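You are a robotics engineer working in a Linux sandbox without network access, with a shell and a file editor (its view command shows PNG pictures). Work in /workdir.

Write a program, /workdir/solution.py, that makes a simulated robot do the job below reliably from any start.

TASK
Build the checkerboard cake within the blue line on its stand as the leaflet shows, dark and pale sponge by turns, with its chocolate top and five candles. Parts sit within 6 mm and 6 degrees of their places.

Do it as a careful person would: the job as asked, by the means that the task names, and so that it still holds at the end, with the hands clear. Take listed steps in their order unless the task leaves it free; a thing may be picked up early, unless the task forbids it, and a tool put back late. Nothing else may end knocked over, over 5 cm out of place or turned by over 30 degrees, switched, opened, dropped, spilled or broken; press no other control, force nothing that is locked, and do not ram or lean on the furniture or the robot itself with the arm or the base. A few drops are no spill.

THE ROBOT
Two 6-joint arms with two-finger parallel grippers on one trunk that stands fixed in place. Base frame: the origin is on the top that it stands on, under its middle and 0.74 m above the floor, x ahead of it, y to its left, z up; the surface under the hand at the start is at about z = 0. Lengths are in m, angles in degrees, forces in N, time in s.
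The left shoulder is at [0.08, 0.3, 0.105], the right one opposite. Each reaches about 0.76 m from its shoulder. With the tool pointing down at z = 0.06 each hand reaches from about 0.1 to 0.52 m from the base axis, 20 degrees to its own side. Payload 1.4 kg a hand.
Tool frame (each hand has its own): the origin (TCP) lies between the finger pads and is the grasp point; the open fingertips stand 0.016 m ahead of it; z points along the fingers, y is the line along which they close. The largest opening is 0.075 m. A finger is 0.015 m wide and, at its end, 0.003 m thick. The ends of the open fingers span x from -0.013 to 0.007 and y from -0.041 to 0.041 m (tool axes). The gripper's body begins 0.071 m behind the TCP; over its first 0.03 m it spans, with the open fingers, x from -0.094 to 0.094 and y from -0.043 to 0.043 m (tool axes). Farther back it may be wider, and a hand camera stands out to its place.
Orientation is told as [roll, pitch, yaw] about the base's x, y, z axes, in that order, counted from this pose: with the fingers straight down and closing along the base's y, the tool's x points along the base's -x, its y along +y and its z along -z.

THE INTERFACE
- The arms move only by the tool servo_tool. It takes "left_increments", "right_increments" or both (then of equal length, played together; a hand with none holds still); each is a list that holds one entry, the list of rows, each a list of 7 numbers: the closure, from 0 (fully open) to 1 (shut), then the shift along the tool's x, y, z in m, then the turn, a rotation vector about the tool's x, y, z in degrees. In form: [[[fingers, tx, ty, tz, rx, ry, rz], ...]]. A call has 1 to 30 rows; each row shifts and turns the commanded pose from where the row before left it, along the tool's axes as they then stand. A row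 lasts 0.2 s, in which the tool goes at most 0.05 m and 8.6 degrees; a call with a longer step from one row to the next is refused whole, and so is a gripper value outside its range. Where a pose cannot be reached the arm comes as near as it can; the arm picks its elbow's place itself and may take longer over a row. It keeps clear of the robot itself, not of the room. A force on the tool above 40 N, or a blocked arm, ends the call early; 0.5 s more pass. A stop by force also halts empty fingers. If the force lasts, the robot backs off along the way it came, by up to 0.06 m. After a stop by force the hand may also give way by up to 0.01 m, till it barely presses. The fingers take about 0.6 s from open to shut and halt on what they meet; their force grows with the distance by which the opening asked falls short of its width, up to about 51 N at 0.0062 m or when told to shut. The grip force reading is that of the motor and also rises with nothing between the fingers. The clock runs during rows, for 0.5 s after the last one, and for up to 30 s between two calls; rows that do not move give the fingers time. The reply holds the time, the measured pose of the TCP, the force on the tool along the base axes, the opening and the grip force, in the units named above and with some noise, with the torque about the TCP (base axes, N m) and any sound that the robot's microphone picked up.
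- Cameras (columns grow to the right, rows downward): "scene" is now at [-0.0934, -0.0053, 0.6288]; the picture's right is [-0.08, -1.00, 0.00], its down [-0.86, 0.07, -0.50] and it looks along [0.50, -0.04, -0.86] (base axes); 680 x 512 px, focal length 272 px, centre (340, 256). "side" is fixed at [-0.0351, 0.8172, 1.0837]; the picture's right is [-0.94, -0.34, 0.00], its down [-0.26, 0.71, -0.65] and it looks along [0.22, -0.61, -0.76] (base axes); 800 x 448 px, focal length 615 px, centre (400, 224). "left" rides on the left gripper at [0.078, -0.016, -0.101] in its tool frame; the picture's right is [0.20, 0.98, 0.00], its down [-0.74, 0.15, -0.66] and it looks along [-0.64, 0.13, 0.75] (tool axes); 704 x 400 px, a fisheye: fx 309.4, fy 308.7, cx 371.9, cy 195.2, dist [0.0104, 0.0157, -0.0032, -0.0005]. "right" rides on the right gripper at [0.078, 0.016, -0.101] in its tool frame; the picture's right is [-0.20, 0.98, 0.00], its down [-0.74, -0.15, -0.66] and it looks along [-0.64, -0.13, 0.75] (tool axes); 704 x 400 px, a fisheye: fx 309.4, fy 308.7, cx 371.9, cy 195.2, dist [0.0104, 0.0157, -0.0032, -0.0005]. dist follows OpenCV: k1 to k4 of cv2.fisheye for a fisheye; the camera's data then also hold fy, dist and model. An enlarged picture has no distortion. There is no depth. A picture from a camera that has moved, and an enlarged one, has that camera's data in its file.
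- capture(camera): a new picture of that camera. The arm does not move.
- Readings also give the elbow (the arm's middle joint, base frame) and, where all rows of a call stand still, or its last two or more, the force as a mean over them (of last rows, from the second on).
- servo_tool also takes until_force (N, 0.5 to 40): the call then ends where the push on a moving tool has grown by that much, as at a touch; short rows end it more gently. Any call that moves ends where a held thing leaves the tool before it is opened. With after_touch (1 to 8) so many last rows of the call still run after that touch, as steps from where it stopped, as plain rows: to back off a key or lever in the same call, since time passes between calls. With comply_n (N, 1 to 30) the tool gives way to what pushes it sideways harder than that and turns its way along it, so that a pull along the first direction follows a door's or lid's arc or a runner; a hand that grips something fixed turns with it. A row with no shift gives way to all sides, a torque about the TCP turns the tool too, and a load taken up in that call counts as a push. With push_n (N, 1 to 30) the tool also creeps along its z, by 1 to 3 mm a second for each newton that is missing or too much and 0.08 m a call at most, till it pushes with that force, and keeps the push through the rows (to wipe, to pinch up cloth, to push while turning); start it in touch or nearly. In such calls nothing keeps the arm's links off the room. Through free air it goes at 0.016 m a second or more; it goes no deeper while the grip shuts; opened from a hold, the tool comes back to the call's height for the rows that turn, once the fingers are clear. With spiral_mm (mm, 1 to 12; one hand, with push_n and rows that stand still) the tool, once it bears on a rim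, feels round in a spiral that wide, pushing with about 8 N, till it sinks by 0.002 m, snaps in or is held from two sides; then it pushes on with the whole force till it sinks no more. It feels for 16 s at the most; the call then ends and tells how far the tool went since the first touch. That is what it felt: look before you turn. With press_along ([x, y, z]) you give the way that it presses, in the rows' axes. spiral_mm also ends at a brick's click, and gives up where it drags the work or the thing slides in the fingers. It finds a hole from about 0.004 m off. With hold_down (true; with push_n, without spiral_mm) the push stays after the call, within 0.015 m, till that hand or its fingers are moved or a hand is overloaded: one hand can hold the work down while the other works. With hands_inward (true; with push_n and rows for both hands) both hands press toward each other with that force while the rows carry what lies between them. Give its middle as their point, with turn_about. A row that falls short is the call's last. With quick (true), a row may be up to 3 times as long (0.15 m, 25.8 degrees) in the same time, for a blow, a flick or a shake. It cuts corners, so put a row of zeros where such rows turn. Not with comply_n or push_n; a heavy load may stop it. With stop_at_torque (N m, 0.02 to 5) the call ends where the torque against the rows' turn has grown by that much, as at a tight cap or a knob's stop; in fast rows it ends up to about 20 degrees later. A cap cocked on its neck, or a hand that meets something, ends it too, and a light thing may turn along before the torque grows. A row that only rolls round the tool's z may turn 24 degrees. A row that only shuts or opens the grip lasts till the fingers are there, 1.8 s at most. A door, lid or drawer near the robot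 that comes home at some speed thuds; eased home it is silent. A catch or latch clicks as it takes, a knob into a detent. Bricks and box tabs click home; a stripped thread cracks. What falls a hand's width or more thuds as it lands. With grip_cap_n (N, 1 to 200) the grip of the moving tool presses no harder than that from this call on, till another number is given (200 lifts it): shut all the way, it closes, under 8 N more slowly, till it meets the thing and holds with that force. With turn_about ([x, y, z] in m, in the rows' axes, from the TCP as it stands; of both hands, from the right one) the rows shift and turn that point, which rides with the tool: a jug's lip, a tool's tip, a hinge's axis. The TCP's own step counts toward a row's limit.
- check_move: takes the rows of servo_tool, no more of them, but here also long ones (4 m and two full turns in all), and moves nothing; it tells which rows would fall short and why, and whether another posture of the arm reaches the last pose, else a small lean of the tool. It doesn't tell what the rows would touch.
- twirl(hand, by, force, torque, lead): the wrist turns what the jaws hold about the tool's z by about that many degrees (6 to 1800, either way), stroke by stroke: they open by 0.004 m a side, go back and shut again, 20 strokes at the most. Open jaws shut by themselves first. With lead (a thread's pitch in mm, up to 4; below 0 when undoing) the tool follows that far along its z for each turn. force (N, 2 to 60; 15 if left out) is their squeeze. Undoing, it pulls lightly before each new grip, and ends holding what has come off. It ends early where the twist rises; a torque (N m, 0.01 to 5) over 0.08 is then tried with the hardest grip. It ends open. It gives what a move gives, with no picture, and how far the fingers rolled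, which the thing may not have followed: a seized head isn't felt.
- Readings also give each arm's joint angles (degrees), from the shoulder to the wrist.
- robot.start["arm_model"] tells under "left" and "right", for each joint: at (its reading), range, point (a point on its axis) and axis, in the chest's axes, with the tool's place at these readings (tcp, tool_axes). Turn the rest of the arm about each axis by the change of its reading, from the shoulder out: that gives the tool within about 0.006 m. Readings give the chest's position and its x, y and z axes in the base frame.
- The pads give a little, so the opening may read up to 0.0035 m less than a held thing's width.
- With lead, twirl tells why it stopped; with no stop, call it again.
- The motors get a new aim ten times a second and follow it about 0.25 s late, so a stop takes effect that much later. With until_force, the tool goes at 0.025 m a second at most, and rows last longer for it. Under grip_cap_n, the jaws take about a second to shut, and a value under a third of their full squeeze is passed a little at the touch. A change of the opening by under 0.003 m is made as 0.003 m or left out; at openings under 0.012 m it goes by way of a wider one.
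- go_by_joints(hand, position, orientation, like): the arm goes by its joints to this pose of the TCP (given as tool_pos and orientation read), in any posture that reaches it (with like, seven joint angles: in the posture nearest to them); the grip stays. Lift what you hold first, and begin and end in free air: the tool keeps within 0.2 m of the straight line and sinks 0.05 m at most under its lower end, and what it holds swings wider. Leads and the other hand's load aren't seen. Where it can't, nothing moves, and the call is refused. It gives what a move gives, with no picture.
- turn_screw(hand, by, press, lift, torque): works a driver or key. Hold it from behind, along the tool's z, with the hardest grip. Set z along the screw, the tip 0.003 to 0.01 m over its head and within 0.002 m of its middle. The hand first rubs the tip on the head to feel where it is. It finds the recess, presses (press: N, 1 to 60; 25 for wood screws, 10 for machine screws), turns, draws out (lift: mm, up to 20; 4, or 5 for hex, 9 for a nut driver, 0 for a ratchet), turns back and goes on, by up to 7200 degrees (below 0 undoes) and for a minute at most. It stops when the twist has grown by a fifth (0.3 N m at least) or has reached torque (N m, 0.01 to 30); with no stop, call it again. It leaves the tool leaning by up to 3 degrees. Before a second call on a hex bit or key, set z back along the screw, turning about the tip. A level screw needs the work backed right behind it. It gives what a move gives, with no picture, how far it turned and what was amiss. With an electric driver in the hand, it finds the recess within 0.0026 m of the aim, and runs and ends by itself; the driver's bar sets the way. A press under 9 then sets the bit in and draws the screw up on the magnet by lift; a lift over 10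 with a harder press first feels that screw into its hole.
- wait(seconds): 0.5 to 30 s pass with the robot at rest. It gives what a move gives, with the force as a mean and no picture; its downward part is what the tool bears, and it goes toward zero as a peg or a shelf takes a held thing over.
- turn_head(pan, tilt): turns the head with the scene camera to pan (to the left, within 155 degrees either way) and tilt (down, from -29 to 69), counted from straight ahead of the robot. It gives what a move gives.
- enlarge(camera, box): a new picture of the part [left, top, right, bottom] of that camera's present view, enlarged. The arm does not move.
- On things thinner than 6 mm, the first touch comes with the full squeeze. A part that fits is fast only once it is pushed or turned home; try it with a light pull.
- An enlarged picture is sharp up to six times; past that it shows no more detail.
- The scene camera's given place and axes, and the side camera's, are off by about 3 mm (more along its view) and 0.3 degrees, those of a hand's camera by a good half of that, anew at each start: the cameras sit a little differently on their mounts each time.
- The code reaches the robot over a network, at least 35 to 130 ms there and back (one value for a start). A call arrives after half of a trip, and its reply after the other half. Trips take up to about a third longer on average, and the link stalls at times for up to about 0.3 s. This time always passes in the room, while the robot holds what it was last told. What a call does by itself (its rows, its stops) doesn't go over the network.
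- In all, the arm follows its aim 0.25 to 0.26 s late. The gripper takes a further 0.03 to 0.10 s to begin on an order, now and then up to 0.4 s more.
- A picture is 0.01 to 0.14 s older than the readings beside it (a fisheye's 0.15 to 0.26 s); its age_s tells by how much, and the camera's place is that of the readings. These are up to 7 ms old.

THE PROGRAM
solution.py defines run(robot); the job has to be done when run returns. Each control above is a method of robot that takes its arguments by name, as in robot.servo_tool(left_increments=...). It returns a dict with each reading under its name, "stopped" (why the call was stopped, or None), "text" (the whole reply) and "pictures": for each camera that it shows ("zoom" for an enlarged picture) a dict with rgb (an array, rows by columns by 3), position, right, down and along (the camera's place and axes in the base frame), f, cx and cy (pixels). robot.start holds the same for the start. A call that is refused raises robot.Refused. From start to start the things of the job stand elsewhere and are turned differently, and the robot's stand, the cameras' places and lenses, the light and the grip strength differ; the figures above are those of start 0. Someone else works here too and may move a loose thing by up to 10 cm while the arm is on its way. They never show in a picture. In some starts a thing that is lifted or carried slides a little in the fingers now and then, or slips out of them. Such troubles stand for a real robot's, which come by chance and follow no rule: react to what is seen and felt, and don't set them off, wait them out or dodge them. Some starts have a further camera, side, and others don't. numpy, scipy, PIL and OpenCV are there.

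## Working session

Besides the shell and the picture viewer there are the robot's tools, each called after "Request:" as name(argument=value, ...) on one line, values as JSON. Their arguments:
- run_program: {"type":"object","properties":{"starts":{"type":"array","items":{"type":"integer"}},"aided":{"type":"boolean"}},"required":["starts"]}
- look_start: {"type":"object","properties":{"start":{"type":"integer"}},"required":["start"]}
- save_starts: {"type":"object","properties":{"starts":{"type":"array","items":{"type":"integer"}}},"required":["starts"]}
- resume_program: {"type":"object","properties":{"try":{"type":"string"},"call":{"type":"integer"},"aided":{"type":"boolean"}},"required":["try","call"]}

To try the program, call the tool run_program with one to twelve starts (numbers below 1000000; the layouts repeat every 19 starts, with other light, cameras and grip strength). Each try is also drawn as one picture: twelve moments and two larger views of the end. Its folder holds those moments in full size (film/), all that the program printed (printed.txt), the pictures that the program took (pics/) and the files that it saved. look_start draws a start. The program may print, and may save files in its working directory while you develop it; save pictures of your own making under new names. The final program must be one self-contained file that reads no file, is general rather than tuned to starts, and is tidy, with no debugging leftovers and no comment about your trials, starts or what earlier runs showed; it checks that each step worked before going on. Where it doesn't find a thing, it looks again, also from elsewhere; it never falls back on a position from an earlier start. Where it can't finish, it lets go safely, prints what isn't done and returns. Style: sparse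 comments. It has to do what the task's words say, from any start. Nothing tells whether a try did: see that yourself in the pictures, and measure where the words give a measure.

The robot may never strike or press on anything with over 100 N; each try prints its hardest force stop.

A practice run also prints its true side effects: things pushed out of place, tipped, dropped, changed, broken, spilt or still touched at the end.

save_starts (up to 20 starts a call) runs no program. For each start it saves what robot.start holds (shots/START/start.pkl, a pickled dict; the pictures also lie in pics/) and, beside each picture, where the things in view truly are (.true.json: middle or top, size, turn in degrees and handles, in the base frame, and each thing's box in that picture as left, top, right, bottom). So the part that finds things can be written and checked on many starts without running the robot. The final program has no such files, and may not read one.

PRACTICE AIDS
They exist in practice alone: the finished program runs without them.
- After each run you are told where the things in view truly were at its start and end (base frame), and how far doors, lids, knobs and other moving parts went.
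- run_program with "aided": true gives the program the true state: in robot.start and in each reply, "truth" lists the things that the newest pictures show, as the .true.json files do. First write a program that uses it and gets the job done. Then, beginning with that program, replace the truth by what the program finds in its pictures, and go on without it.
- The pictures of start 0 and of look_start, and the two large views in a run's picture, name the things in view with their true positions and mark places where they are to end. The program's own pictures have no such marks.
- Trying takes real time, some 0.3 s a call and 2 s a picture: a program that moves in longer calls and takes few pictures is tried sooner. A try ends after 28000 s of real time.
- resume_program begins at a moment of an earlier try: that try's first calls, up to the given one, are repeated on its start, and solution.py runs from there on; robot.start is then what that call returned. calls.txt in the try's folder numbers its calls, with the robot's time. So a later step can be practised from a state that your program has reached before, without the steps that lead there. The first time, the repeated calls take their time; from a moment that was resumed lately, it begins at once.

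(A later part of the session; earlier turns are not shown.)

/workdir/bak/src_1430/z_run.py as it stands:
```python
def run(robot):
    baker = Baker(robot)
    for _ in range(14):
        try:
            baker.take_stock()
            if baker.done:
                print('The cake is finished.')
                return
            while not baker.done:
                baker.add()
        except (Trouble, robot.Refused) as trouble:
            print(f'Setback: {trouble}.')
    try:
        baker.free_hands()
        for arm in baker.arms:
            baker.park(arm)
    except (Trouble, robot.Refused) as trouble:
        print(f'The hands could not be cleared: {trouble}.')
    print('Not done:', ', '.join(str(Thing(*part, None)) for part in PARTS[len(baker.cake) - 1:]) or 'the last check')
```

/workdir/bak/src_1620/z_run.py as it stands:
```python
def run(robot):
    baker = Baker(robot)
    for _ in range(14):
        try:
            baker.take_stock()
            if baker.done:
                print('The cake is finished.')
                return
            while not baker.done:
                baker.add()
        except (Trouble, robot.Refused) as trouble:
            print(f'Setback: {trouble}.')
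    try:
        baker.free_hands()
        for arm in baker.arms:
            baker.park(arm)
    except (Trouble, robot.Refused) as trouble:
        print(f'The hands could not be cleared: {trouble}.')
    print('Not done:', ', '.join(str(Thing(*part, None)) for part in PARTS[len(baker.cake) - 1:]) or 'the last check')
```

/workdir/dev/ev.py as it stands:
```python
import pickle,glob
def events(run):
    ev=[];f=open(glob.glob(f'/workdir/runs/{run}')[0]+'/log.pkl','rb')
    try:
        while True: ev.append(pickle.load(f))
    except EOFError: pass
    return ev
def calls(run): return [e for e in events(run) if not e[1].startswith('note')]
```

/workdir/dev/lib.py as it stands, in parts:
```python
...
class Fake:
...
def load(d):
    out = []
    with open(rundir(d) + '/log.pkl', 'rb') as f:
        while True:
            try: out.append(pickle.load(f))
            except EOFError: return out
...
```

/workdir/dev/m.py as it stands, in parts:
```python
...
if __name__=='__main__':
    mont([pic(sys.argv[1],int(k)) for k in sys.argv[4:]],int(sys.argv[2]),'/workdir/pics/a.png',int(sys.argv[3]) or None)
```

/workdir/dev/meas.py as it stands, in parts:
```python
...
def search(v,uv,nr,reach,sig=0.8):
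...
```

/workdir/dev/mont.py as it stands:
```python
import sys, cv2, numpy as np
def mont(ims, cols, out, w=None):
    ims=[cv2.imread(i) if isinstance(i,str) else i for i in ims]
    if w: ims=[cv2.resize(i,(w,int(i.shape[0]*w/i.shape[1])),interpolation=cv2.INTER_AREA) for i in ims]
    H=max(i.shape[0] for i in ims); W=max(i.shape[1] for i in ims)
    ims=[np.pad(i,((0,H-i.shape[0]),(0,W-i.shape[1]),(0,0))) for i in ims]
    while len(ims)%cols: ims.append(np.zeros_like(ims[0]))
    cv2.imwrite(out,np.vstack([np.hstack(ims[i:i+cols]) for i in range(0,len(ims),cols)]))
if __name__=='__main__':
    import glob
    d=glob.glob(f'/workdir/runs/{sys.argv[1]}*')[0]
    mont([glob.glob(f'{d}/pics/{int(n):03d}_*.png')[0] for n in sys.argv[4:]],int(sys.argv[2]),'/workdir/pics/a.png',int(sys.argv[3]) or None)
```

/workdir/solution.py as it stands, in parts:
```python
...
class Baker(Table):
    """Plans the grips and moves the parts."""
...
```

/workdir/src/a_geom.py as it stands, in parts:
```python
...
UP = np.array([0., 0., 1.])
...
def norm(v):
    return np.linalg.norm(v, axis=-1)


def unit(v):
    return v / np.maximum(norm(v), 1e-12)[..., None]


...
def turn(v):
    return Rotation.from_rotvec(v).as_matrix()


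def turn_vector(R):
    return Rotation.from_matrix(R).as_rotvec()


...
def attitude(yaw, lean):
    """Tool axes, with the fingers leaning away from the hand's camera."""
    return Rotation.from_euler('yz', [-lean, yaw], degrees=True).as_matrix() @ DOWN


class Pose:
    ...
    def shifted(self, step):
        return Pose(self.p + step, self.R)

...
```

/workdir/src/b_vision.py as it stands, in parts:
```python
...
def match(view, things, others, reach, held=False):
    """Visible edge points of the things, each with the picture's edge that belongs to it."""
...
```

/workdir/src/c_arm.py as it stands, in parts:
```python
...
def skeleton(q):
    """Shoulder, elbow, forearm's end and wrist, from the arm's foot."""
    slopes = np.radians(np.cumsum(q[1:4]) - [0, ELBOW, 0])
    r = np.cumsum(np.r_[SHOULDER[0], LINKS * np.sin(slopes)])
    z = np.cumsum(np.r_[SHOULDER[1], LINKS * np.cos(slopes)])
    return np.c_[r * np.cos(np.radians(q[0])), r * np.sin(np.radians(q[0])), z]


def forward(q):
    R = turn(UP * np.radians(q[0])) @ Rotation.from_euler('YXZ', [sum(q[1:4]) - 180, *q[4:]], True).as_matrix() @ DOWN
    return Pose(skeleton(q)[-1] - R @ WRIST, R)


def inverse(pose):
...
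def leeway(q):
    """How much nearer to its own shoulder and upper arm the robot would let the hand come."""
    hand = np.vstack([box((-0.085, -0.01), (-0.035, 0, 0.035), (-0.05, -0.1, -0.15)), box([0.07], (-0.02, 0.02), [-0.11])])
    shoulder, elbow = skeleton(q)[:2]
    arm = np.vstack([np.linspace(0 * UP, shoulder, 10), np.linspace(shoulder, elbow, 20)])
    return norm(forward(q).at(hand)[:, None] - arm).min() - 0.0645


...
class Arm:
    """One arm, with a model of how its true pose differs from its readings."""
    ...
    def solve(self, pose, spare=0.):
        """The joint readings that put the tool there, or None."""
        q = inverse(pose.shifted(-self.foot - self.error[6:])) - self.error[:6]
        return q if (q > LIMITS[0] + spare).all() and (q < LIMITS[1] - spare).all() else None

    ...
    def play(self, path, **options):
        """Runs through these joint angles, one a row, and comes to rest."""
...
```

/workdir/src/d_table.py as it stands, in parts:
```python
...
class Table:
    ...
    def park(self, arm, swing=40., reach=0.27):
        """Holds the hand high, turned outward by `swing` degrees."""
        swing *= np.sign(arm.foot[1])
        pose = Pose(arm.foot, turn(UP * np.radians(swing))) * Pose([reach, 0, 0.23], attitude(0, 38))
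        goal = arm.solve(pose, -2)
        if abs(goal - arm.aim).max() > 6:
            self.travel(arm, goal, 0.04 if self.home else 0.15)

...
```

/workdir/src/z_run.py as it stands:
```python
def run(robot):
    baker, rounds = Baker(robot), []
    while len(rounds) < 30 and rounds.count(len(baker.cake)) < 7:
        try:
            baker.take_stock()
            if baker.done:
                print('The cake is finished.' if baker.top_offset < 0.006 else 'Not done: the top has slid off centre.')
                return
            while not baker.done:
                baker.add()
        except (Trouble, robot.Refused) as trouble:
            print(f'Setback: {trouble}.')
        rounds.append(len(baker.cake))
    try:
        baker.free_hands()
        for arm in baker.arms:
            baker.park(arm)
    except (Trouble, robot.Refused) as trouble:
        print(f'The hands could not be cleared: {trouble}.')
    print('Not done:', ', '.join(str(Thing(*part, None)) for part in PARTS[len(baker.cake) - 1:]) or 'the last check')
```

```bash
cd /workdir; cat src/a_geom.py; cat dev/hooks.py
```

```text
"""Builds the checkerboard cake: three sponge layers, the chocolate top and five candles.

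The head camera maps the table. Every grasp and every placement is then measured in the hand camera by fitting
the parts' known shapes to their edges, because the arms' readings are too coarse for the fits between the parts.
"""
from collections import namedtuple
from contextlib import suppress

import cv2
import numpy as np
from scipy.ndimage import gaussian_filter1d, maximum_filter
from scipy.optimize import least_squares
from scipy.spatial.transform import Rotation

UP = np.array([0., 0., 1.])
DOWN = np.diag([-1., 1., -1.])
BOARD_Z, RACK_Z, PLATE_Z = 0.014, 0.019, 0.054
LAYER, BEVEL = 0.026, 0.002
SPONGE = {'large': (0.0487, 0.072), 'small': (0.0245, 0.0474), 'round': (0., 0.0234)}
LINE_R, PLATE_R = 0.0767, 0.096
DISC_R, DISC_H, KNOB_R, KNOB_H = 0.073, 0.005, 0.019, 0.023
HOLE_R, HOLE_H, HOLE_DEPTH = 0.00433, 0.0208, 0.0158
HOLES = np.array([[0.0541 * np.cos(a), 0.0541 * np.sin(a), HOLE_H] for a in np.arange(5) * 0.4 * np.pi])
CANDLE_R, CANDLE_L, SOCKET = 0.00392, 0.07, 0.018
STRIPE, BLUE_SHARE = 0.0152, 0.6

# Upright tubes (x, y, inner radius, outer radius, foot, top) that make up each thing.
TUBES = {kind: [(0, 0, r, R, BEVEL, LAYER - BEVEL), (0, 0, r and r + BEVEL, R - BEVEL, 0, LAYER)]
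         for kind, (r, R) in SPONGE.items()}
TUBES['stand'] = [(0, 0, 0, PLATE_R, BOARD_Z - PLATE_Z, 0)]
TUBES['top'] = [(0, 0, 0, DISC_R, 0, DISC_H), (0, 0, 0, KNOB_R, 0, KNOB_H), (0, 0, 0, 0.008, 0, KNOB_H + 0.004)]
TUBES['top'] += [(x, y, 0, r, 0, h) for x, y, _ in HOLES for r, h in ((0.013, 0.013), (0.008, HOLE_H))]
TUBES['candle'] = [(0, 0, 0, CANDLE_R, 0, CANDLE_L - 0.001), (0, 0, 0, 0.0005, 0, CANDLE_L + 0.007)]
TUBES['hole'] = [(0, 0, HOLE_R, HOLE_R + 0.001, 0, HOLE_DEPTH)]
TUBES['post'] = [(0, 0, 0, 0.045, 0, 0.15)]
TUBES['holder'] = [(0, 0, 0, 0.025, BOARD_Z - RACK_Z, 0.015)]
NOUNS = {'large': 'large ring', 'small': 'small ring'}


class Trouble(Exception):
    """A step did not work."""


def norm(v):
    return np.linalg.norm(v, axis=-1)


def unit(v):
    return v / np.maximum(norm(v), 1e-12)[..., None]


def ramp(x, lo, hi):
    return np.clip((x - lo) / (hi - lo), 0, 1)


def wrap(degrees, period=360):
    return (degrees + period / 2) % period - period / 2


def turn(v):
    return Rotation.from_rotvec(v).as_matrix()


def turn_vector(R):
    return Rotation.from_matrix(R).as_rotvec()


def angle(a, b):
    return np.degrees(np.arctan2(norm(np.cross(a, b)), np.dot(a, b)))


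def align(a, b):
    """The smallest rotation that takes direction a to direction b."""
    return turn(unit(np.cross(a, b)) * np.radians(angle(a, b)))


def heading(v):
    return np.degrees(np.arctan2(v[1], v[0]))


def attitude(yaw, lean):
    """Tool axes, with the fingers leaning away from the hand's camera."""
    return Rotation.from_euler('yz', [-lean, yaw], degrees=True).as_matrix() @ DOWN


class Pose:
    def __init__(self, p, R=np.eye(3)):
        self.p, self.R = np.array(p, float), np.array(R, float)

    def __mul__(self, other):
        return Pose(self.at(other.p), self.R @ other.R)

    @property
    def axis(self):
        return self.R[:, 2]

    def at(self, points):
        return self.p + np.asarray(points) @ self.R.T

    def local(self, points):
        return (np.asarray(points) - self.p) @ np.linalg.inv(self.R).T

    def inverse(self):
        return Pose(self.local(0 * UP), np.linalg.inv(self.R))

    def shifted(self, step):
        return Pose(self.p + step, self.R)

    def spun(self, degrees):
        return Pose(self.p, self.R @ turn(UP * np.radians(degrees)))

    def towards(self, other, share):
        return Pose(self.p + share * (other.p - self.p), self.R @ turn(share * turn_vector(self.R.T @ other.R)))


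class Thing:
    """A part, with the pose of the middle of its foot (for the stand: of its plate)."""

    def __init__(self, kind, tone, pose):
        self.kind, self.tone, self.pose = kind, tone, pose

    def __str__(self):
        return f'{self.tone} {NOUNS.get(self.kind, self.kind)}' if self.tone else self.kind

    def put(self, pose):
        return Thing(self.kind, self.tone, pose)

    @property
    def radius(self):
        return TUBES[self.kind][0][3]

    def gap(self, points):
        """Distance of each point from the thing."""
        P = self.pose.local(points)
        x, y, r, R, z0, z1 = np.array(TUBES[self.kind]).T
        rho = np.hypot(P[..., :1] - x, P[..., 1:2] - y)
        side = np.maximum(rho - R, np.where(r > 0, r - rho, -1))
        along = np.maximum(P[..., 2:] - z1, z0 - P[..., 2:])
        return (np.hypot(np.maximum(side, 0), np.maximum(along, 0)) + np.minimum(np.maximum(side, along), 0)).min(-1)

    def entry(self, eye, points, slack=0.0004):
        """Where the line from the eye through each point enters the thing: 1 is at the point, infinity is never."""
        o = self.pose.local(eye)
        dx, dy, dz = (self.pose.local(points) - o).T[..., None] + 1e-9
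        x, y, r, R, z0, z1 = np.array(TUBES[self.kind]).T
        a, b = (z0 + slack - o[2]) / dz, (z1 - slack - o[2]) / dz
        flat = dx ** 2 + dy ** 2
        middle = ((x - o[0]) * dx + (y - o[1]) * dy) / flat
        miss = (o[0] + middle * dx - x) ** 2 + (o[1] + middle * dy - y) ** 2
        inner, outer = (np.sqrt(np.maximum(radius ** 2 - miss, 0) / flat) for radius in (r + slack * (r > 0), R - slack))
        start, end = np.maximum(np.minimum(a, b), middle - outer), np.minimum(np.maximum(a, b), middle + outer)
        start = np.where(abs(start - middle) < inner, middle + inner, start)
        return np.where((start < end) & (end > 0), start, np.inf).min(1)

    def hull(self):
        a = np.linspace(0, 2 * np.pi, 8 if self.kind == 'candle' else 32, endpoint=False)
        _, _, _, R, z0, z1 = TUBES[self.kind][0]
        return self.pose.at(np.vstack([np.c_[R * np.cos(a), R * np.sin(a), z + 0 * a] for z in (z0, z1)]))


import pickle, time
np.set_printoptions(precision=1, suppress=True, linewidth=200)
class Log:
    me = None
    def __init__(s, robot):
        s._r = robot; s.Refused = robot.Refused; s.start = robot.start; s.n = 0; s.pic = 0; s.truth = robot.start.get('truth'); Log.me = s
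        s._f = open('log.pkl', 'wb'); s._t = open('notes.txt', 'w'); s._put('start', {}, robot.start); s.t0 = time.time()
    def _put(s, name, kw, r):
        q = {k: v for k, v in r.items() if k not in ('pictures', 'text')}
        q['pictures'] = {c: {k: v for k, v in p.items() if k != 'rgb'} for c, p in r.get('pictures', {}).items()}
        s.pic += len(q['pictures']); s.last = {**getattr(s, '__dict__').get('last', {}), **r}
        if r.get('truth'): s.truth = r['truth']
        still = name == 'servo_tool' and not any(any(row[1:]) for k, v in kw.items() if 'incr' in k for row in v[0])
        if r.get('stopped') and not still or 'sound' in r.get('text', '').lower() or 'hear' in r.get('text', '').lower():
            q['text'] = r.get('text'); note('TEXT', r.get('stopped'), [l for l in r['text'].splitlines() if 'sound' in l.lower() or 'hear' in l.lower()])
        pickle.dump((s.n, name, kw, q), s._f); s._f.flush()
    def __getattr__(s, name):
        def call(**kw):
            s.n += 1
            r = getattr(s._r, name)(**kw)
            s._put(name, kw, r)
            return r
        return call
def note(*a):
    s = Log.me
    if s: print(f'c{s.n} p{s.pic}' + (f' [{time.time() - s.t0:.0f}s cpu {time.process_time():.0f}]' if a[0] in ('PLAN', 'END') else ''), *[round(float(x), 2) if isinstance(x, (float, np.floating)) else x for x in a], file=s._t, flush=True)
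def keep(tag, **kw):
    s = Log.me
    if s: pickle.dump((s.n, 'note:' + tag, dict(kw, pic=s.pic), {}), s._f); s._f.flush()
NAMES={'birthday candle':('candle',None),'cake stand':('stand',None),'chocolate cake top':('top','dark'),'chocolate sponge round':('round','dark'),'vanilla sponge round':('round','pale'),'large chocolate sponge ring':('large','dark'),'large vanilla sponge ring':('large','pale'),'small chocolate sponge ring':('small','dark'),'small vanilla sponge ring':('small','pale')}
def true_of(t):
    s = Log.me
    if not s or not s.truth: return None
    T = s.truth['things'] if isinstance(s.truth, dict) else s.truth
    T = [x for x in T if NAMES.get(x['name']) == (t.kind, t.tone)]
    mid = t.pose.at([0, 0, {'stand': -.02, 'top': .012, 'candle': .035}.get(t.kind, .013)])
    return (min(T, key=lambda x: norm(x['centre'] - mid)), mid) if T else None
def miss(t):
    r = true_of(t)
    return '' if r is None else f"| true {np.array(r[0]['centre']) * 1e3} t{r[0].get('tilt')} miss {(r[1] - r[0]['centre']) * 1e3}"
def true_rel(t, b):
    ref = b.cake[10] if t.kind == 'candle' else b.cake[-1] if t.kind in ('small', 'round') else b.stand
    if not true_of(t) or not true_of(ref): return ''
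    if t.kind != 'candle':
        return f"| true rel {(np.array(true_of(t)[0]['centre']) - true_of(ref)[0]['centre']) * 1e3 - [0, 0, (ref is b.stand) * (33 + 26 * ((len(b.cake) - 1) // 3) - (t.kind == 'top') * 1.5)]} t{true_of(t)[0]['tilt']}"
    top = true_of(b.cake[10])[0]; c = np.array(true_of(t)[0]['centre']) - [0, 0, .035]
    holes = np.array(top['centre']) + (HOLES * [1, 1, 0]) @ turn(UP * np.radians(wrap(top['yaw'] + 90, 72))).T + [0, 0, -.0118 + .005]
    return f'| true rel {(c - holes[norm(c - holes).argmin()]) * 1e3}'
import zlib
def pack(t): return (t.kind, t.tone, t.pose.p, t.pose.R)
def keep_fit(fit, views, things, others, shift, tilt, reaches, jaws, squash):
    if Log.me and len(reaches) < 7:
        keep('fit', views=[(v.number, v.gain, v.pose.p, v.pose.R, zlib.compress(v.free.tobytes(), 1)) for v in views], things=[pack(t) for t in things], others=[pack(t) for t in others], shift=shift, tilt=tilt, reaches=reaches, jaws=jaws and (jaws.p, jaws.R), squash=squash)
def freeze(b):
    def conv(o):
        if isinstance(o, (Pose, Thing, Arm)): return {'__c': type(o).__name__, **{k: conv(v) for k, v in vars(o).items() if k != 'robot'}}
        if isinstance(o, (list, tuple)): return type(o)(conv(v) for v in o)
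        if isinstance(o, dict): return {k: conv(v) for k, v in o.items() if k != 'rgb'}
        return o
    keep('state', state={k: conv(v) for k, v in vars(b).items() if k != 'robot'})
def thaw(state, robot):
    def conv(o):
        if isinstance(o, dict) and '__c' in o:
            x = object.__new__(globals()[o['__c']]); vars(x).update({k: conv(v) for k, v in o.items() if k != '__c'})
            if o['__c'] == 'Arm': x.robot = robot
            return x
        if isinstance(o, (list, tuple)): return type(o)(conv(v) for v in o)
        if isinstance(o, dict): return {k: conv(v) for k, v in o.items()}
        return o
    b = object.__new__(Baker); vars(b).update(conv(state)); b.robot = robot
    return b
def guarded(f):
    def run(robot):
        import traceback
        try: f(robot)
        except Exception as e:
            note('CRASH', traceback.format_exc()); print('CRASH', repr(e)[:150], traceback.extract_tb(e.__traceback__)[-1].lineno)
    return run
RESUME = None
def begin(robot):
    import base64
    b = thaw(pickle.loads(base64.b64decode(RESUME)), robot) if RESUME else Baker(robot)
    for a in b.arms: vars(a).setdefault('bias', np.zeros(3))
    if 'home' not in vars(b): b.home = Pose([b.middle, b.stand.pose.p[1], PLATE_Z])
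    vars(b).setdefault('tries', 0); vars(b).setdefault('stray', None)
    if b.stray: b.stray = min(b.loose, key=lambda t: norm(t.pose.p - b.stray.pose.p))
    return b
```

```bash
cd /workdir/dev; cat > t40.py <<'E'
from lib import *
from ev import *
import re
C=[c for c in calls('035*') if c[1]=='check_move']
print(len(C))
keys=set(k for c in C for k in c[3]); print(keys)
i=0
def first(r,side):
    v=r.get(f'{side} hand would fall short')
    return v
print(str(first(C[0][3],'right'))[:600])
print({k:str(v)[:300] for k,v in C[0][3].items() if k not in('truth','pictures','right hand would fall short')})
E
python3 t40.py
```

```text
50
{'pictures', 'stopped', 'left hand would fall short', 'right hand would fall short', 'truth'}
row 9, 10, 11, 12, 13, 14, 15, 16, 17, 18, 19, 20, 21, 22, 23, 24, 25, 26, 27, 28 (row 9: the arm would meet the robot's body; short by 0.004 m and 0.0 degrees; no clear posture reaches the last pose from here)
{'stopped': 'None'}
```

```bash
cd /workdir/dev; cat > t40.py <<'E'
from lib import *
from ev import *
import re
C=[c for c in calls('035*') if c[1]=='check_move']
i=0
def first(r,side):
    v=r.get(f'{side} hand would fall short')
    if not v: return None,''
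    m=re.match(r'row (\d+)',v); return int(m.group(1)), re.search(r'\(row \d+: ([^;]*)',v).group(1)
arm=Arm(Fake(1),'right'); left=Arm(Fake(1),'left')
for lean in (0, -15, -30, -45):
    for yaw in (0, 45, 90, -45, -90):
        for side in (0, 1):
            if side and (not yaw or not lean): continue
            R = attitude(yaw, lean) if not side else turn(np.radians([0, -lean, 0])) @ attitude(yaw, 0)
            k,why=first(C[i][3],'right'); i+=1
            x=0.25-0.005*(k-2) if k else 0.12
            q=inverse(Pose([x,-0.3,0.035],R).shifted(-arm.foot))
            print(lean,yaw,side,k,round(x,3),why[:40],q.round(),round(leeway(q)*1e3,1))
for swing, reach in ((40, 0.27), (60, 0.42)):
    for lean in (36, 44):
        for yaw in (-95, -80, -65):
            k,why=first(C[i][3],'left'); i+=1
            x=0.25-0.005*(k-3) if k else .12
            q=inverse(Pose([x,-0.3,0.03],attitude(yaw,lean)).shifted(-left.foot))
            print(swing,reach,lean,yaw,k,round(x,3),why[:40],q.round())
print(i,len(C))
E
python3 t40.py
```

```text
0 0 0 9 0.215 the arm would meet the robot's body [  0. -13. 137.  56.   0.   0.] 10.5
0 45 0 18 0.17 the arm would meet the robot's body [ 12. -27. 146.  61.   0.  33.] -8.5
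0 90 0 20 0.16 the arm would meet the robot's body [ 24. -37. 150.  67.   0.  66.] -14.9
0 -45 0 23 0.145 the arm would meet the robot's body [-15. -34. 149.  65.   0. -30.] -21.8
0 -90 0 19 0.165 the arm would meet the robot's body [-23. -36. 150.  66.   0. -67.] -10.1
-15 0 0 16 0.18 the arm would meet the robot's body [  0.  -5. 135.  65.   0.   0.] 3.9
-15 45 0 17 0.175 the arm would meet the robot's body [ 19. -10. 139.  64.  -7.  25.] 0.4
-15 45 1 22 0.15 the arm would meet the robot's body [ 11. -14. 142.  67.   3.  35.] -2.8
-15 90 0 21 0.155 the arm would meet the robot's body [ 42. -26. 150.  67. -11.  47.] -14.8
-15 90 1 25 0.135 the arm would meet the robot's body [ 20. -26. 147.  73.   5.  70.] -26.7
-15 -45 0 26 0.13 the arm would meet the robot's body [-25. -20. 146.  68.   5. -20.] -33.6
-15 -45 1 26 0.13 the arm would meet the robot's body [-12. -20. 145.  69.  -3. -33.] -14.5
-15 -90 0 19 0.165 the arm would meet the robot's body [-39. -24. 149.  65.  12. -50.] -5.7
-15 -90 1 23 0.145 the arm would meet the robot's body [-19. -24. 146.  72.  -5. -72.] -17.3
-30 0 0 1 0.255 joint 4 at its end (1 is at the shoulder [  0.  25. 108.  77.   0.   0.] 64.5
-30 45 0 1 0.255 joint 4 at its end (1 is at the shoulder [ 17.  20. 115.  72. -14.  25.] 64.7
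-30 45 1 1 0.255 joint 4 at its end (1 is at the shoulder [  6.  23. 110.  78.   3.  40.] 81.4
-30 90 0 23 0.145 the arm would meet the robot's body [ 55. -11. 148.  68. -17.  31.] -17.6
-30 90 1 1 0.255 joint 4 at its end (1 is at the shoulder [  9.  16. 115.  79.   4.  82.] 101.6
-30 -45 0 1 0.255 joint 4 at its end (1 is at the shoulder [-17.  20. 115.  72.  14. -25.] 64.7
-30 -45 1 1 0.255 joint 4 at its end (1 is at the shoulder [ -6.  23. 110.  78.  -3. -40.] 81.4
-30 -90 0 21 0.155 the arm would meet the robot's body [-52. -10. 147.  67.  18. -34.] -9.0
-30 -90 1 1 0.255 joint 4 at its end (1 is at the shoulder [ -9.  16. 115.  79.  -4. -82.] 101.6
-45 0 0 1 0.255 joint 4 at its end (1 is at the shoulder [ 0. 39. 98. 88.  0.  0.] 60.5
-45 45 0 1 0.255 joint 4 at its end (1 is at the shoulder [ 19.  33. 107.  82. -18.  19.] 60.5
-45 45 1 1 0.255 joint 4 at its end (1 is at the shoulder [  5.  36. 100.  89.   4.  41.] 80.5
-45 90 0 23 0.145 the arm would meet the robot's body [ 60.   7. 145.  69. -21.  22.] -12.5
-45 90 1 1 0.255 joint 4 at its end (1 is at the shoulder [  8.  30. 105.  90.   6.  84.] 102.2
-45 -45 0 1 0.255 joint 4 at its end (1 is at the shoulder [-19.  33. 107.  82.  18. -19.] 60.5
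-45 -45 1 1 0.255 joint 4 at its end (1 is at the shoulder [ -5.  36. 100.  89.  -4. -41.] 80.5
-45 -90 0 25 0.135 the arm would meet the robot's body [-63.   7. 146.  69.  19. -20.] -21.0
-45 -90 1 1 0.255 joint 4 at its end (1 is at the shoulder [ -8.  30. 105.  90.  -6. -84.] 102.2
40 0.27 36 -95 3 0.25 the arm can't take that pose from this p [-70.  74.  14.  59. -14. -21.]
40 0.27 36 -80 3 0.25 the arm is stretched [-72.  74.  14.  57.  -5.  -7.]
40 0.27 36 -65 3 0.25 the arm is stretched [-73.  74.  14.  57.   5.   7.]
40 0.27 44 -95 23 0.15 the arm would meet the other arm [-79.  51.  61.  25. -11. -11.]
40 0.27 44 -80 22 0.155 the arm would meet the other arm [-81.  50.  63.  23.   1.   1.]
40 0.27 44 -65 20 0.165 the arm would meet the robot's body [-82.  52.  59.  26.  12.  13.]
60 0.42 36 -95 3 0.25 the arm can't take that pose from this p [-70.  74.  14.  59. -14. -21.]
60 0.42 36 -80 3 0.25 the arm is stretched [-72.  74.  14.  57.  -5.  -7.]
60 0.42 36 -65 3 0.25 the arm is stretched [-73.  74.  14.  57.   5.   7.]
60 0.42 44 -95 23 0.15 the arm would meet the other arm [-79.  51.  61.  25. -11. -11.]
60 0.42 44 -80 23 0.15 the arm would meet the other arm [-82.  50.  63.  23.   1.   1.]
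60 0.42 44 -65 20 0.165 the arm would meet the robot's body [-82.  52.  59.  26.  12.  13.]
44 50
```

```bash
cd /workdir; cat > dev/x_probe2.py <<'E'
@guarded
def run(robot):
    b = Baker(robot); right, left = b.arms
    def probe(arm, poses, closure):
        poses = [forward(arm.sent).shifted(arm.foot)] + poses
        steps = [a.inverse() * c for a, c in zip(poses, poses[1:])]
        rows = [[closure, *s.p.tolist(), *np.degrees(turn_vector(s.R)).tolist()] for s in steps]
        return robot.check_move(**{f'{arm.side}_increments': [rows]}).get(f'{arm.side} hand would fall short')
    right.closure = left.closure = 0.55
    b.park(left, 0, 0.27); b.park(right, 0, 0.27)
    out, rng = [], np.random.default_rng(0)
    for arm, count in ((right, 420), (left, 120)):
        n = 0
        while n < count:
            yaw, lean, side, z, swing = rng.uniform([-105, -35, -25, 0.012, -50], [105, 25, 25, 0.11, 50])
            R = turn(UP * np.radians(swing)) @ attitude(yaw, lean) @ turn(np.radians([side, 0, 0]))
            poses = [Pose(arm.foot + turn(UP * np.radians(swing)) @ [x, 0, z], R) for x in np.arange(0.3, 0.08, -0.003)]
            poses = [p for p in poses if arm.solve(p, 0) is not None and -0.05 < leeway(arm.solve(p, 0)) < 0.024][:29]
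            if len(poses) < 8 or leeway(arm.solve(poses[0], 0)) < 0.018: continue
            n += 1
            out.append((arm.side, [arm.solve(p, 0) for p in poses], probe(arm, poses, 0.55)))
    pickle.dump(out, open('probe.pkl', 'wb'))
E
python3 build.py x_probe2
```

```text
x_probe2 1622 lines
```

Request:
run_program(starts=[1], aided=true)

```text
start 1: the program ran to its end; ended at 64 s after 542 calls; force stops 0; side effects: none; picture: runs/036_start1/film.png
truly, at the start (base frame, m): cake stand middle [0.417, -0.07, 0.034], turned -90.0 degrees; chocolate sponge round middle [0.312, -0.23, 0.027], turned -90.0 degrees; small vanilla sponge ring middle [0.224, -0.469, 0.027], turned -146.0 degrees; large chocolate sponge ring middle [0.454, 0.29, 0.027], turned -90.0 degrees; vanilla sponge round middle [0.386, -0.212, 0.027], turned -46.0 degrees; small chocolate sponge ring middle [0.169, -0.298, 0.02], turned 84.0 degrees; large vanilla sponge ring middle [0.29, 0.29, 0.027], turned -90.0 degrees; chocolate sponge round middle [0.464, -0.284, 0.027], turned 1.0 degrees; small vanilla sponge ring middle [0.292, 0.13, 0.027], turned -90.0 degrees; large chocolate sponge ring middle [0.452, 0.125, 0.027], turned -90.0 degrees; chocolate cake top middle [0.442, -0.4, 0.026], turned -90.0 degrees; birthday candle middle [0.244, 0.01, 0.054], turned -90.0 degrees; birthday candle middle [0.244, -0.035, 0.054], turned -90.0 degrees; birthday candle middle [0.244, -0.08, 0.054], turned -90.0 degrees; birthday candle middle [0.244, -0.125, 0.054], turned -90.0 degrees; birthday candle middle [0.244, -0.17, 0.054], turned -90.0 degrees
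truly, at the end (base frame, m): cake stand middle [0.417, -0.07, 0.034], turned -90.0 degrees; chocolate sponge round middle [0.312, -0.23, 0.027], turned -90.0 degrees; small vanilla sponge ring middle [0.224, -0.469, 0.027], turned -146.0 degrees; large chocolate sponge ring middle [0.454, 0.29, 0.027], turned -90.0 degrees; vanilla sponge round middle [0.386, -0.212, 0.027], turned -46.0 degrees; small chocolate sponge ring middle [0.169, -0.298, 0.02], turned 84.0 degrees; large vanilla sponge ring middle [0.29, 0.29, 0.027], turned -90.0 degrees; chocolate sponge round middle [0.464, -0.284, 0.027], turned 1.0 degrees; small vanilla sponge ring middle [0.292, 0.13, 0.027], turned -90.0 degrees; large chocolate sponge ring middle [0.452, 0.125, 0.027], turned -90.0 degrees; chocolate cake top middle [0.442, -0.4, 0.026], turned -90.0 degrees; birthday candle middle [0.244, 0.01, 0.054], turned -90.0 degrees; birthday candle middle [0.244, -0.035, 0.054], turned -90.0 degrees; birthday candle middle [0.244, -0.08, 0.054], turned -90.0 degrees; birthday candle middle [0.244, -0.125, 0.054], turned -90.0 degrees; birthday candle middle [0.244, -0.17, 0.054], turned -90.0 degrees
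```

```bash
cd /workdir/dev; ls ../runs/036_start1/; cat > t41.py <<'E'
from lib import *
import re, pickle, collections
out=pickle.load(open('/workdir/runs/036_start1/probe.pkl','rb'))
D=[]
why=collections.Counter()
for side,qs,v in out:
    k=int(re.match(r'row (\d+)',v).group(1)) if v else None
    w=re.search(r'\(row \d+: ([^;]*)',v).group(1)[:30] if v else ''
    why[side,w,k==1]+=1
    if v and 'body' in w and k>1: D.append((side,qs[k-2],qs[k-1]))
    elif not v: D.append((side,qs[-1],None))
for k,v in why.items(): print(k,v)
pickle.dump(D,open('/tmp/D.pkl','wb'))
for side in('right','left'):
    L=np.array([leeway(b) for s,a,b in D if s==side and b is not None])*1e3
    print(side,len(L),np.percentile(L,[0,5,25,50,75,95,100]))
import matplotlib; matplotlib.use('Agg'); import matplotlib.pyplot as plt
fig,ax=plt.subplots(1,3,figsize=(15,5))
for side,m in(('right','o'),('left','x')):
    Q=np.array([b for s,a,b in D if s==side and b is not None]); L=np.array([leeway(q) for q in Q])*1e3
    ax[0].scatter(Q[:,5],L,c=Q[:,4],marker=m,s=12); ax[1].scatter(Q[:,4],L,c=Q[:,5],marker=m,s=12); ax[2].scatter(Q[:,2],L,c=Q[:,5],marker=m,s=12)
plt.savefig('/workdir/pics/a.png',dpi=70)
E
python3 t41.py
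```

```text
calls.txt
film
film.png
pics
printed.txt
probe.pkl
solution.py
('right', "the arm would meet the robot's", False) 349
('right', '', False) 71
('left', '', False) 25
('left', "the arm would meet the robot's", False) 94
('left', "the arm would meet the robot's", True) 1Traceback (most recent call last):
  File "/workdir/dev/t41.py", line 16, in <module>
    print(side,len(L),np.percentile(L,[0,5,25,50,75,95,100]))
                      ~~~~~~~~~~~~~^^^^^^^^^^^^^^^^^^^^^^^^^
    return _quantile_unchecked(
        a, q, axis, out, overwrite_input, method, keepdims, weights)
    return _ureduce(a,
                    func=_quantile_ureduce_func,
    ...<5 lines>...
                    overwrite_input=overwrite_input,
                    method=method)
    r = func(a, **kwargs)
    result = _quantile(arr,
                       quantiles=q,
    ...<2 lines>...
                       out=out,
                       weights=wgt)
    slices_having_nans = np.isnan(arr[-1, ...])
                                  ~~~^^^^^^^^^
IndexError: index -1 is out of bounds for axis 0 with size 0
```

```bash
cd /workdir/dev; sed -i "s/if v and 'body' in w and k>1/if v and 'robot' in w and k>1/" t41.py; python3 t41.py
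```

```text
('right', "the arm would meet the robot's", False) 349
('right', '', False) 71
('left', '', False) 25
('left', "the arm would meet the robot's", False) 94
('left', "the arm would meet the robot's", True) 1
right 349 [-44.87 -25.21 -11.54  -5.94  -1.05   7.94  20.93]
left 94 [-43.29 -31.94 -12.04  -5.98  -1.41   5.51   9.24]Traceback (most recent call last):
  File "/workdir/dev/t41.py", line 17, in <module>
    import matplotlib; matplotlib.use('Agg'); import matplotlib.pyplot as plt
    ^^^^^^^^^^^^^^^^^
ModuleNotFoundError: No module named 'matplotlib'
```

View /workdir/pics/a.png

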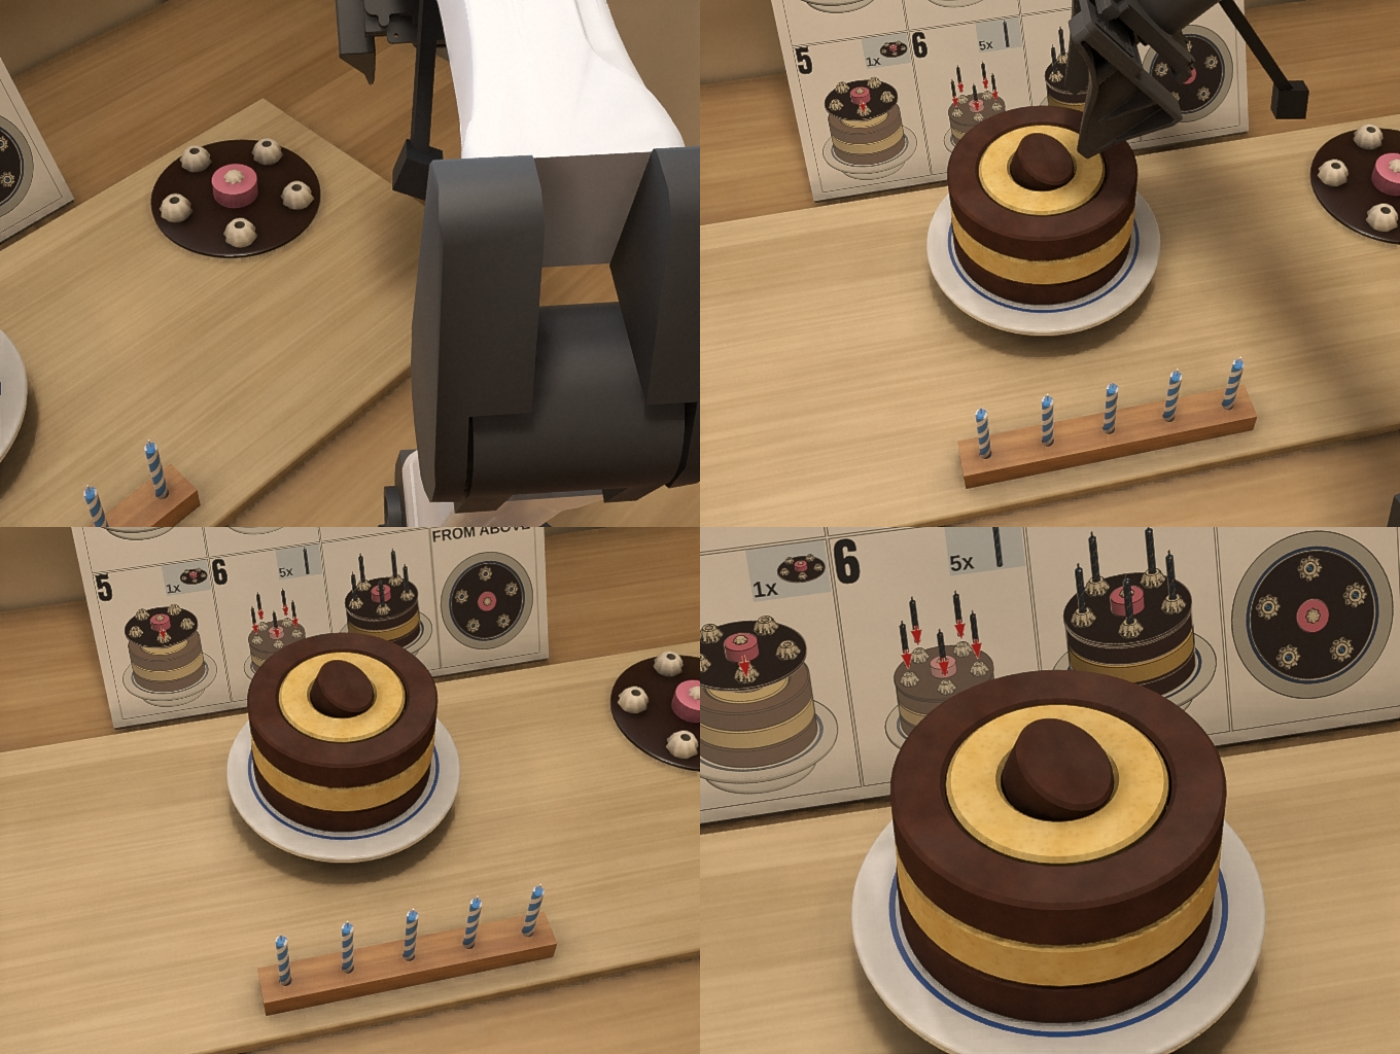

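```bash
cd /workdir/dev; cat > t42.py <<'E'
from lib import *
import pickle,sys
D=pickle.load(open('/tmp/D.pkl','rb'))
Q=np.array([(a+b)/2 if b is not None else a for s,a,b in D]); hit=np.array([b is not None for s,a,b in D]); right=np.array([s=='right' for s,a,b in D])
Q[:,0]=0
P=np.array([forward(q).p for q in Q]); R=np.array([forward(q).R for q in Q]); S=np.array([skeleton(q) for q in Q])
def seg(X,a,b):
    t=np.clip(((X-a)*(b-a)).sum(-1)/((b-a)**2).sum(-1),0,1); return norm(X-a-t[...,None]*(b-a))
def model(x,K,mirror,full=False):
    H=x[:4*K].reshape(K,4); rb,ru,dx,dy,du,zb=x[4*K:]
    sgn=np.where(right|(not mirror),1,-1)
    pts=H[None,:,:3]*np.c_[np.ones(len(Q)),sgn,np.ones(len(Q))][:,None]
    X=P[:,None]+np.einsum('nij,nkj->nki',R,pts)
    u=unit(S[:,1]-S[:,0]); n=np.c_[u[:,2],0*u[:,0],-u[:,0]]
    a=S[:,0]+du*n+np.outer(sgn,[0,dy,0]); b=S[:,1]+du*n
    d1=seg(X,a[:,None],b[:,None])-H[:,3]-ru
    d2=seg(X,np.array([dx,0,0.]),np.array([dx,0,zb]))-H[:,3]-rb
    d=np.concatenate([d1,d2],1)
    return (d.min(1),d.argmin(1)) if full else d.min(1)
rng=np.random.default_rng(1)
np.set_printoptions(precision=1,suppress=True,linewidth=200)
for mirror in(False,True):
  for K in(2,3,4,6):
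    best=None
    for it in range(25):
        H=np.c_[rng.uniform([-.09,-.04,-.17],[.08,.04,0],(K,3)),np.full(K,.03)]
        x0=np.r_[H.ravel(),.035,.035,0,0,0,.1]
        def f(x):
            d=model(x,K,mirror); return np.r_[np.where(hit,d,np.minimum(d,0))*1e3,(x-x0)*10]
        r=least_squares(f,x0,loss='soft_l1',max_nfev=60)
        if best is None or r.cost<best.cost: best=r
    d,w=model(best.x,K,mirror,True)
    print(mirror,K,round(best.cost),np.percentile(d[hit]*1e3,[0,5,50,95,100]),np.bincount(w[hit],minlength=2*K)); print((best.x[:4*K].reshape(K,4)*1e3).round().tolist(),best.x[4*K:]*1e3)
E
time python3 t42.py
```

```text
False 2 947 [-11.7  -4.2   0.    7.7  15.5] [143 267   0  33]
[[1.0, -25.0, -162.0, -10.0], [-43.0, -2.0, -167.0, 16.0]] [ -3.   19.3  93.  -41.2 145.6 194.2]
False 3 925 [-10.3  -5.8   0.2   6.2  10.6] [100 165 120   2  22  34]
[[-44.0, 1.0, -184.0, 7.0], [-14.0, 2.0, -167.0, 13.0], [-44.0, 1.0, -155.0, 6.0]] [  5.1  -1.2  94.8  -0.6 153.2 193.6]
False 4 690 [-6.8 -3.9  0.2  5.3 15.6] [ 71 148  54 103   2  23   8  34]
[[-13.0, -3.0, -170.0, 11.0], [-57.0, -0.0, -174.0, 16.0], [-8.0, 11.0, -160.0, 11.0], [-35.0, 1.0, -161.0, 11.0]] [ -0.3  -4.4  97.8  -0.1 158.1 211.5]
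False 6 794 [-10.4  -5.    0.2   5.4  15.4] [ 68   7  86 157  67  20   8   0  14   9   5   2]
[[-43.0, 7.0, -173.0, 18.0], [-72.0, -13.0, -131.0, 14.0], [-39.0, -3.0, -144.0, 16.0], [-11.0, -1.0, -162.0, 21.0], [-44.0, -10.0, -173.0, 14.0], [-32.0, -15.0, -203.0, 15.0]] [ -7.7  -9.5  84.5  -5.1 148.  202.4]
True 2 939 [-15.2  -5.1   0.    6.1  16.1] [146 235  12  50]
[[-13.0, 25.0, -157.0, -3.0], [-45.0, 1.0, -166.0, 10.0]] [  5.6  11.8  95.6  24.9 152.2 199. ]
True 3 715 [-6.4 -4.7  0.2  4.8 14.1] [126 136 125   1  22  33]
[[-13.0, 3.0, -154.0, 7.0], [-59.0, -4.0, -172.0, 12.0], [-33.0, -1.0, -160.0, 7.0]] [  3.6   0.8 100.   -1.8 154.  214.3]
True 4 1117 [-9.  -5.1  0.2  8.8 31.5] [135   0   0   4  55  37 107 105]
[[75.0, 14.0, -114.0, 27.0], [-4.0, -14.0, -16.0, 19.0], [-10.0, -26.0, -70.0, 25.0], [-9.0, 11.0, -64.0, 36.0]] [ 32.4  24.3  30.9 -11.3  12.6 115.2]
True 6 1042 [-8.8 -5.1  0.2  8.3 29.9] [  0 136   0   3   0   0  23  53  46  72  98  12]
[[-2.0, 17.0, -27.0, 23.0], [75.0, 14.0, -114.0, 33.0], [-11.0, -10.0, -24.0, 33.0], [-3.0, 22.0, -65.0, 31.0], [-10.0, -26.0, -70.0, 30.0], [-35.0, 48.0, -76.0, 6.0]] [ 27.4  18.9  29.9 -11.3  11.8 113.3]
real	1m29.699s
user	2m50.015s
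sys	0m0.044s
```

```bash
cd /workdir/dev; python3 t27.py | grep -v wall | cut -c1-120; cat > t43.py <<'E'
from lib import *
import pickle
D=pickle.load(open('/tmp/D.pkl','rb'))
for side in ('right','left'):
  Q=np.array([b for s,a,b in D if b is not None and s==side]); L=np.array([leeway(q) for q in Q])*1e3
  for lo in range(-100,100,20):
    m=(Q[:,5]>lo)&(Q[:,5]<lo+20)
    if m.any(): print(side,lo,m.sum(),np.percentile(L[m],[0,25,50,75,100]).round())
E
python3 t43.py
```

```text
[0.15, -0.3, 0.0] 0
    right now (np.float64(2.2), 0, 0, 0, [-12.0, -30.0, 150.0, 60.0, 0.0, -24.0])
    left now (np.float64(245.5), 44, 0, 0, [-81.0, 49.0, 68.0, 19.0, -2.0, -2.0])
    right neg (np.float64(16.0), -24, 0, 0, [-27.0, -2.0, 142.0, 63.0, 8.0, -19.0])
    left neg (np.float64(245.5), 44, 0, 0, [-81.0, 49.0, 68.0, 19.0, -2.0, -2.0])
    right side10 (np.float64(14.2), -8, 10, 0, [-5.0, -15.0, 144.0, 62.0, -5.0, -30.0])
    left side10 (np.float64(247.7), 44, -10, 0, [-82.0, 48.0, 70.0, 17.0, 0.0, -10.0])
    right side20 (np.float64(23.6), -8, 20, 0, [9.0, -8.0, 142.0, 64.0, -12.0, -33.0])
    left side20 (np.float64(254.1), 44, -20, 0, [-83.0, 46.0, 75.0, 11.0, 2.0, -17.0])
[0.169, -0.298, 0.007] 9
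    right now (np.float64(3.2), 0, 0, 0, [-12.0, -38.0, 151.0, 58.0, 2.0, -24.0])
    left now (np.float64(247.9), 44, 0, 0, [-82.0, 48.0, 70.0, 17.0, 5.0, -8.0])
    right neg (np.float64(17.7), -24, 0, 0, [-27.0, -9.0, 142.0, 62.0, 12.0, -18.0])
    left neg (np.float64(247.9), 44, 0, 0, [-82.0, 48.0, 70.0, 17.0, 5.0, -8.0])
    right side10 (np.float64(15.4), -8, 10, 0, [-5.0, -22.0, 145.0, 60.0, -4.0, -31.0])
    left side10 (np.float64(250.6), 44, -10, 0, [-83.0, 47.0, 72.0, 15.0, 7.0, -16.0])
    right side20 (np.float64(25.1), -8, 20, 0, [10.0, -15.0, 142.0, 62.0, -14.0, -35.0])
    left side20 (np.float64(256.9), 44, -20, 0, [-84.0, 45.0, 77.0, 9.0, 9.0, -24.0])
[0.183, -0.316, 0.009] 12
    right now (np.float64(10.7), 0, 0, 0, [-24.0, -37.0, 151.0, 55.0, 5.0, -25.0])
    left now (np.float64(243.7), 44, 0, 0, [-81.0, 52.0, 61.0, 21.0, 7.0, -10.0])
    right neg (np.float64(25.3), -24, 0, 0, [-38.0, -8.0, 141.0, 61.0, 16.0, -18.0])
    left neg (np.float64(243.7), 44, 0, 0, [-81.0, 52.0, 61.0, 21.0, 7.0, -10.0])
    right side10 (np.float64(23.1), -8, 10, 0, [-17.0, -22.0, 144.0, 58.0, -1.0, -31.0])
    left side10 (np.float64(247.0), 44, -10, 0, [-83.0, 52.0, 64.0, 18.0, 9.0, -18.0])
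    right side20 (np.float64(33.2), -8, 20, 0, [-2.0, -16.0, 141.0, 61.0, -12.0, -34.0])
    left side20 (np.float64(254.2), 44, -20, 0, [-84.0, 50.0, 69.0, 11.0, 10.0, -26.0])
[0.206, -0.309, 0.013] 17
    right now (np.float64(18.9), 0, 0, 0, [-19.0, -38.0, 151.0, 51.0, 6.0, -29.0])
    left now (np.float64(247.7), 44, 0, 0, [-80.0, 51.0, 65.0, 17.0, 9.0, -15.0])
    right neg (np.float64(34.2), -24, 0, 0, [-35.0, -10.0, 141.0, 58.0, 19.0, -21.0])
    left neg (np.float64(247.7), 44, 0, 0, [-80.0, 51.0, 65.0, 17.0, 9.0, -15.0])
    right side10 (np.float64(32.6), -8, 10, 0, [-14.0, -23.0, 143.0, 55.0, 0.0, -34.0])
    left side10 (np.float64(250.7), 44, -10, 0, [-82.0, 50.0, 67.0, 14.0, 11.0, -23.0])
    right side20 (np.float64(43.5), -8, 20, 0, [0.0, -16.0, 139.0, 58.0, -12.0, -37.0])
    left side20 (np.float64(257.2), 44, -20, 0, [-82.0, 48.0, 73.0, 7.0, 13.0, -31.0])
[0.217, -0.297, 0.014] 0
    right now (np.float64(58.4), 0, 0, 0, [-9.0, -15.0, 138.0, 57.0, 0.0, -39.0])
    left now (np.float64(238.1), 44, 0, 0, [-76.0, 51.0, 60.0, 25.0, 3.0, 3.0])
    right neg (np.float64(75.3), -24, 0, 0, [-19.0, 8.0, 127.0, 67.0, 11.0, -27.0])
    left neg (np.float64(238.1), 44, 0, 0, [-76.0, 51.0, 60.0, 25.0, 3.0, 3.0])
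    right side10 (np.float64(72.6), -8, 10, 0, [-3.0, -1.0, 129.0, 64.0, -4.0, -33.0])
    left side10 (np.float64(240.6), 44, -10, 0, [-77.0, 51.0, 62.0, 23.0, 5.0, -5.0])
    right side20 (np.float64(82.3), -8, 20, 0, [3.0, 6.0, 125.0, 68.0, -11.0, -39.0])
    left side20 (np.float64(247.8), 44, 20, 0, [-74.0, 48.0, 69.0, 16.0, -2.0, 18.0])
[0.19, -0.362, 0.009] 12
    right now (np.float64(29.5), 0, 0, 0, [-45.0, -28.0, 148.0, 52.0, 8.0, -28.0])
    right neg (np.float64(43.1), -24, 0, 0, [-58.0, -1.0, 138.0, 60.0, 20.0, -21.0])
    right side10 (np.float64(42.6), -8, 10, 0, [-40.0, -14.0, 140.0, 57.0, 3.0, -31.0])
    right side20 (np.float64(52.0), -8, 20, 0, [-27.0, -9.0, 136.0, 60.0, -7.0, -33.0])
    left side20 (np.float64(230.7), 44, 20, 0, [-81.0, 64.0, 42.0, 24.0, 12.0, 14.0])
right -100 9 [-14. -13. -11. -10.   4.]
right -80 14 [-14. -11.  -8.  -7.  21.]
right -60 45 [-31. -12.  -7.  -2.  19.]
right -40 35 [-36. -14.  -9.  -3.   5.]
right -20 48 [-45. -25. -12.  -3.  13.]
right 0 72 [-26.  -6.  -1.   6.  12.]
right 20 58 [-23.  -9.  -5.  -0.  11.]
right 40 36 [-25.  -8.  -3.  -2.  15.]
right 60 20 [-19. -13. -10.  -6.  -0.]
right 80 8 [-16. -12. -10.  -6.  -1.]
left -100 1 [-6. -6. -6. -6. -6.]
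left -80 6 [-23. -15. -11.  -6.  -1.]
left -60 11 [-23.  -9.  -4.  -1.   1.]
left -40 18 [-23.  -9.  -5.  -3.   2.]
left -20 10 [-13.  -1.   2.   5.   7.]
left 0 17 [-43. -33. -13. -10.   8.]
left 20 11 [-31. -16.  -9.  -5.   8.]
left 40 10 [-11.  -5.  -2.   1.   9.]
left 60 7 [-12. -10.  -7.  -6.  -5.]
left 80 1 [-8. -8. -8. -8. -8.]
```

```bash
cd /workdir; cat > dev/x_short.py <<'E'
@guarded
def run(robot):
    b = Baker(robot); right, left = b.arms
    right.closure = 0.85
    right.play(right.steps([right.reach(Pose([0.27, -0.3, 0.16], attitude(0, 0)))], 0.03))
    def go(d, n):
        r = robot.servo_tool(right_increments=[[[0.85, d, 0, 0, 0, 0, 0]] * n + [[0.85, 0, 0, 0, 0, 0, 0]] * 3])
        print(d * n, np.array(r['right_tool_pos']) * 1e3, r['right_orientation'], r['stopped'], [l[:150] for l in r['text'].splitlines() if 'short' in l or 'reach' in l][:2], [k for k in r if 'short' in k])
    go(0, 1); go(0.015, 8); go(0, 1); go(-0.015, 8); go(0, 1)
    go(0.015, 8); go(0.005, 4); go(-0.014, 10)
E
python3 build.py x_short
```

```text
x_short 1610 lines
```

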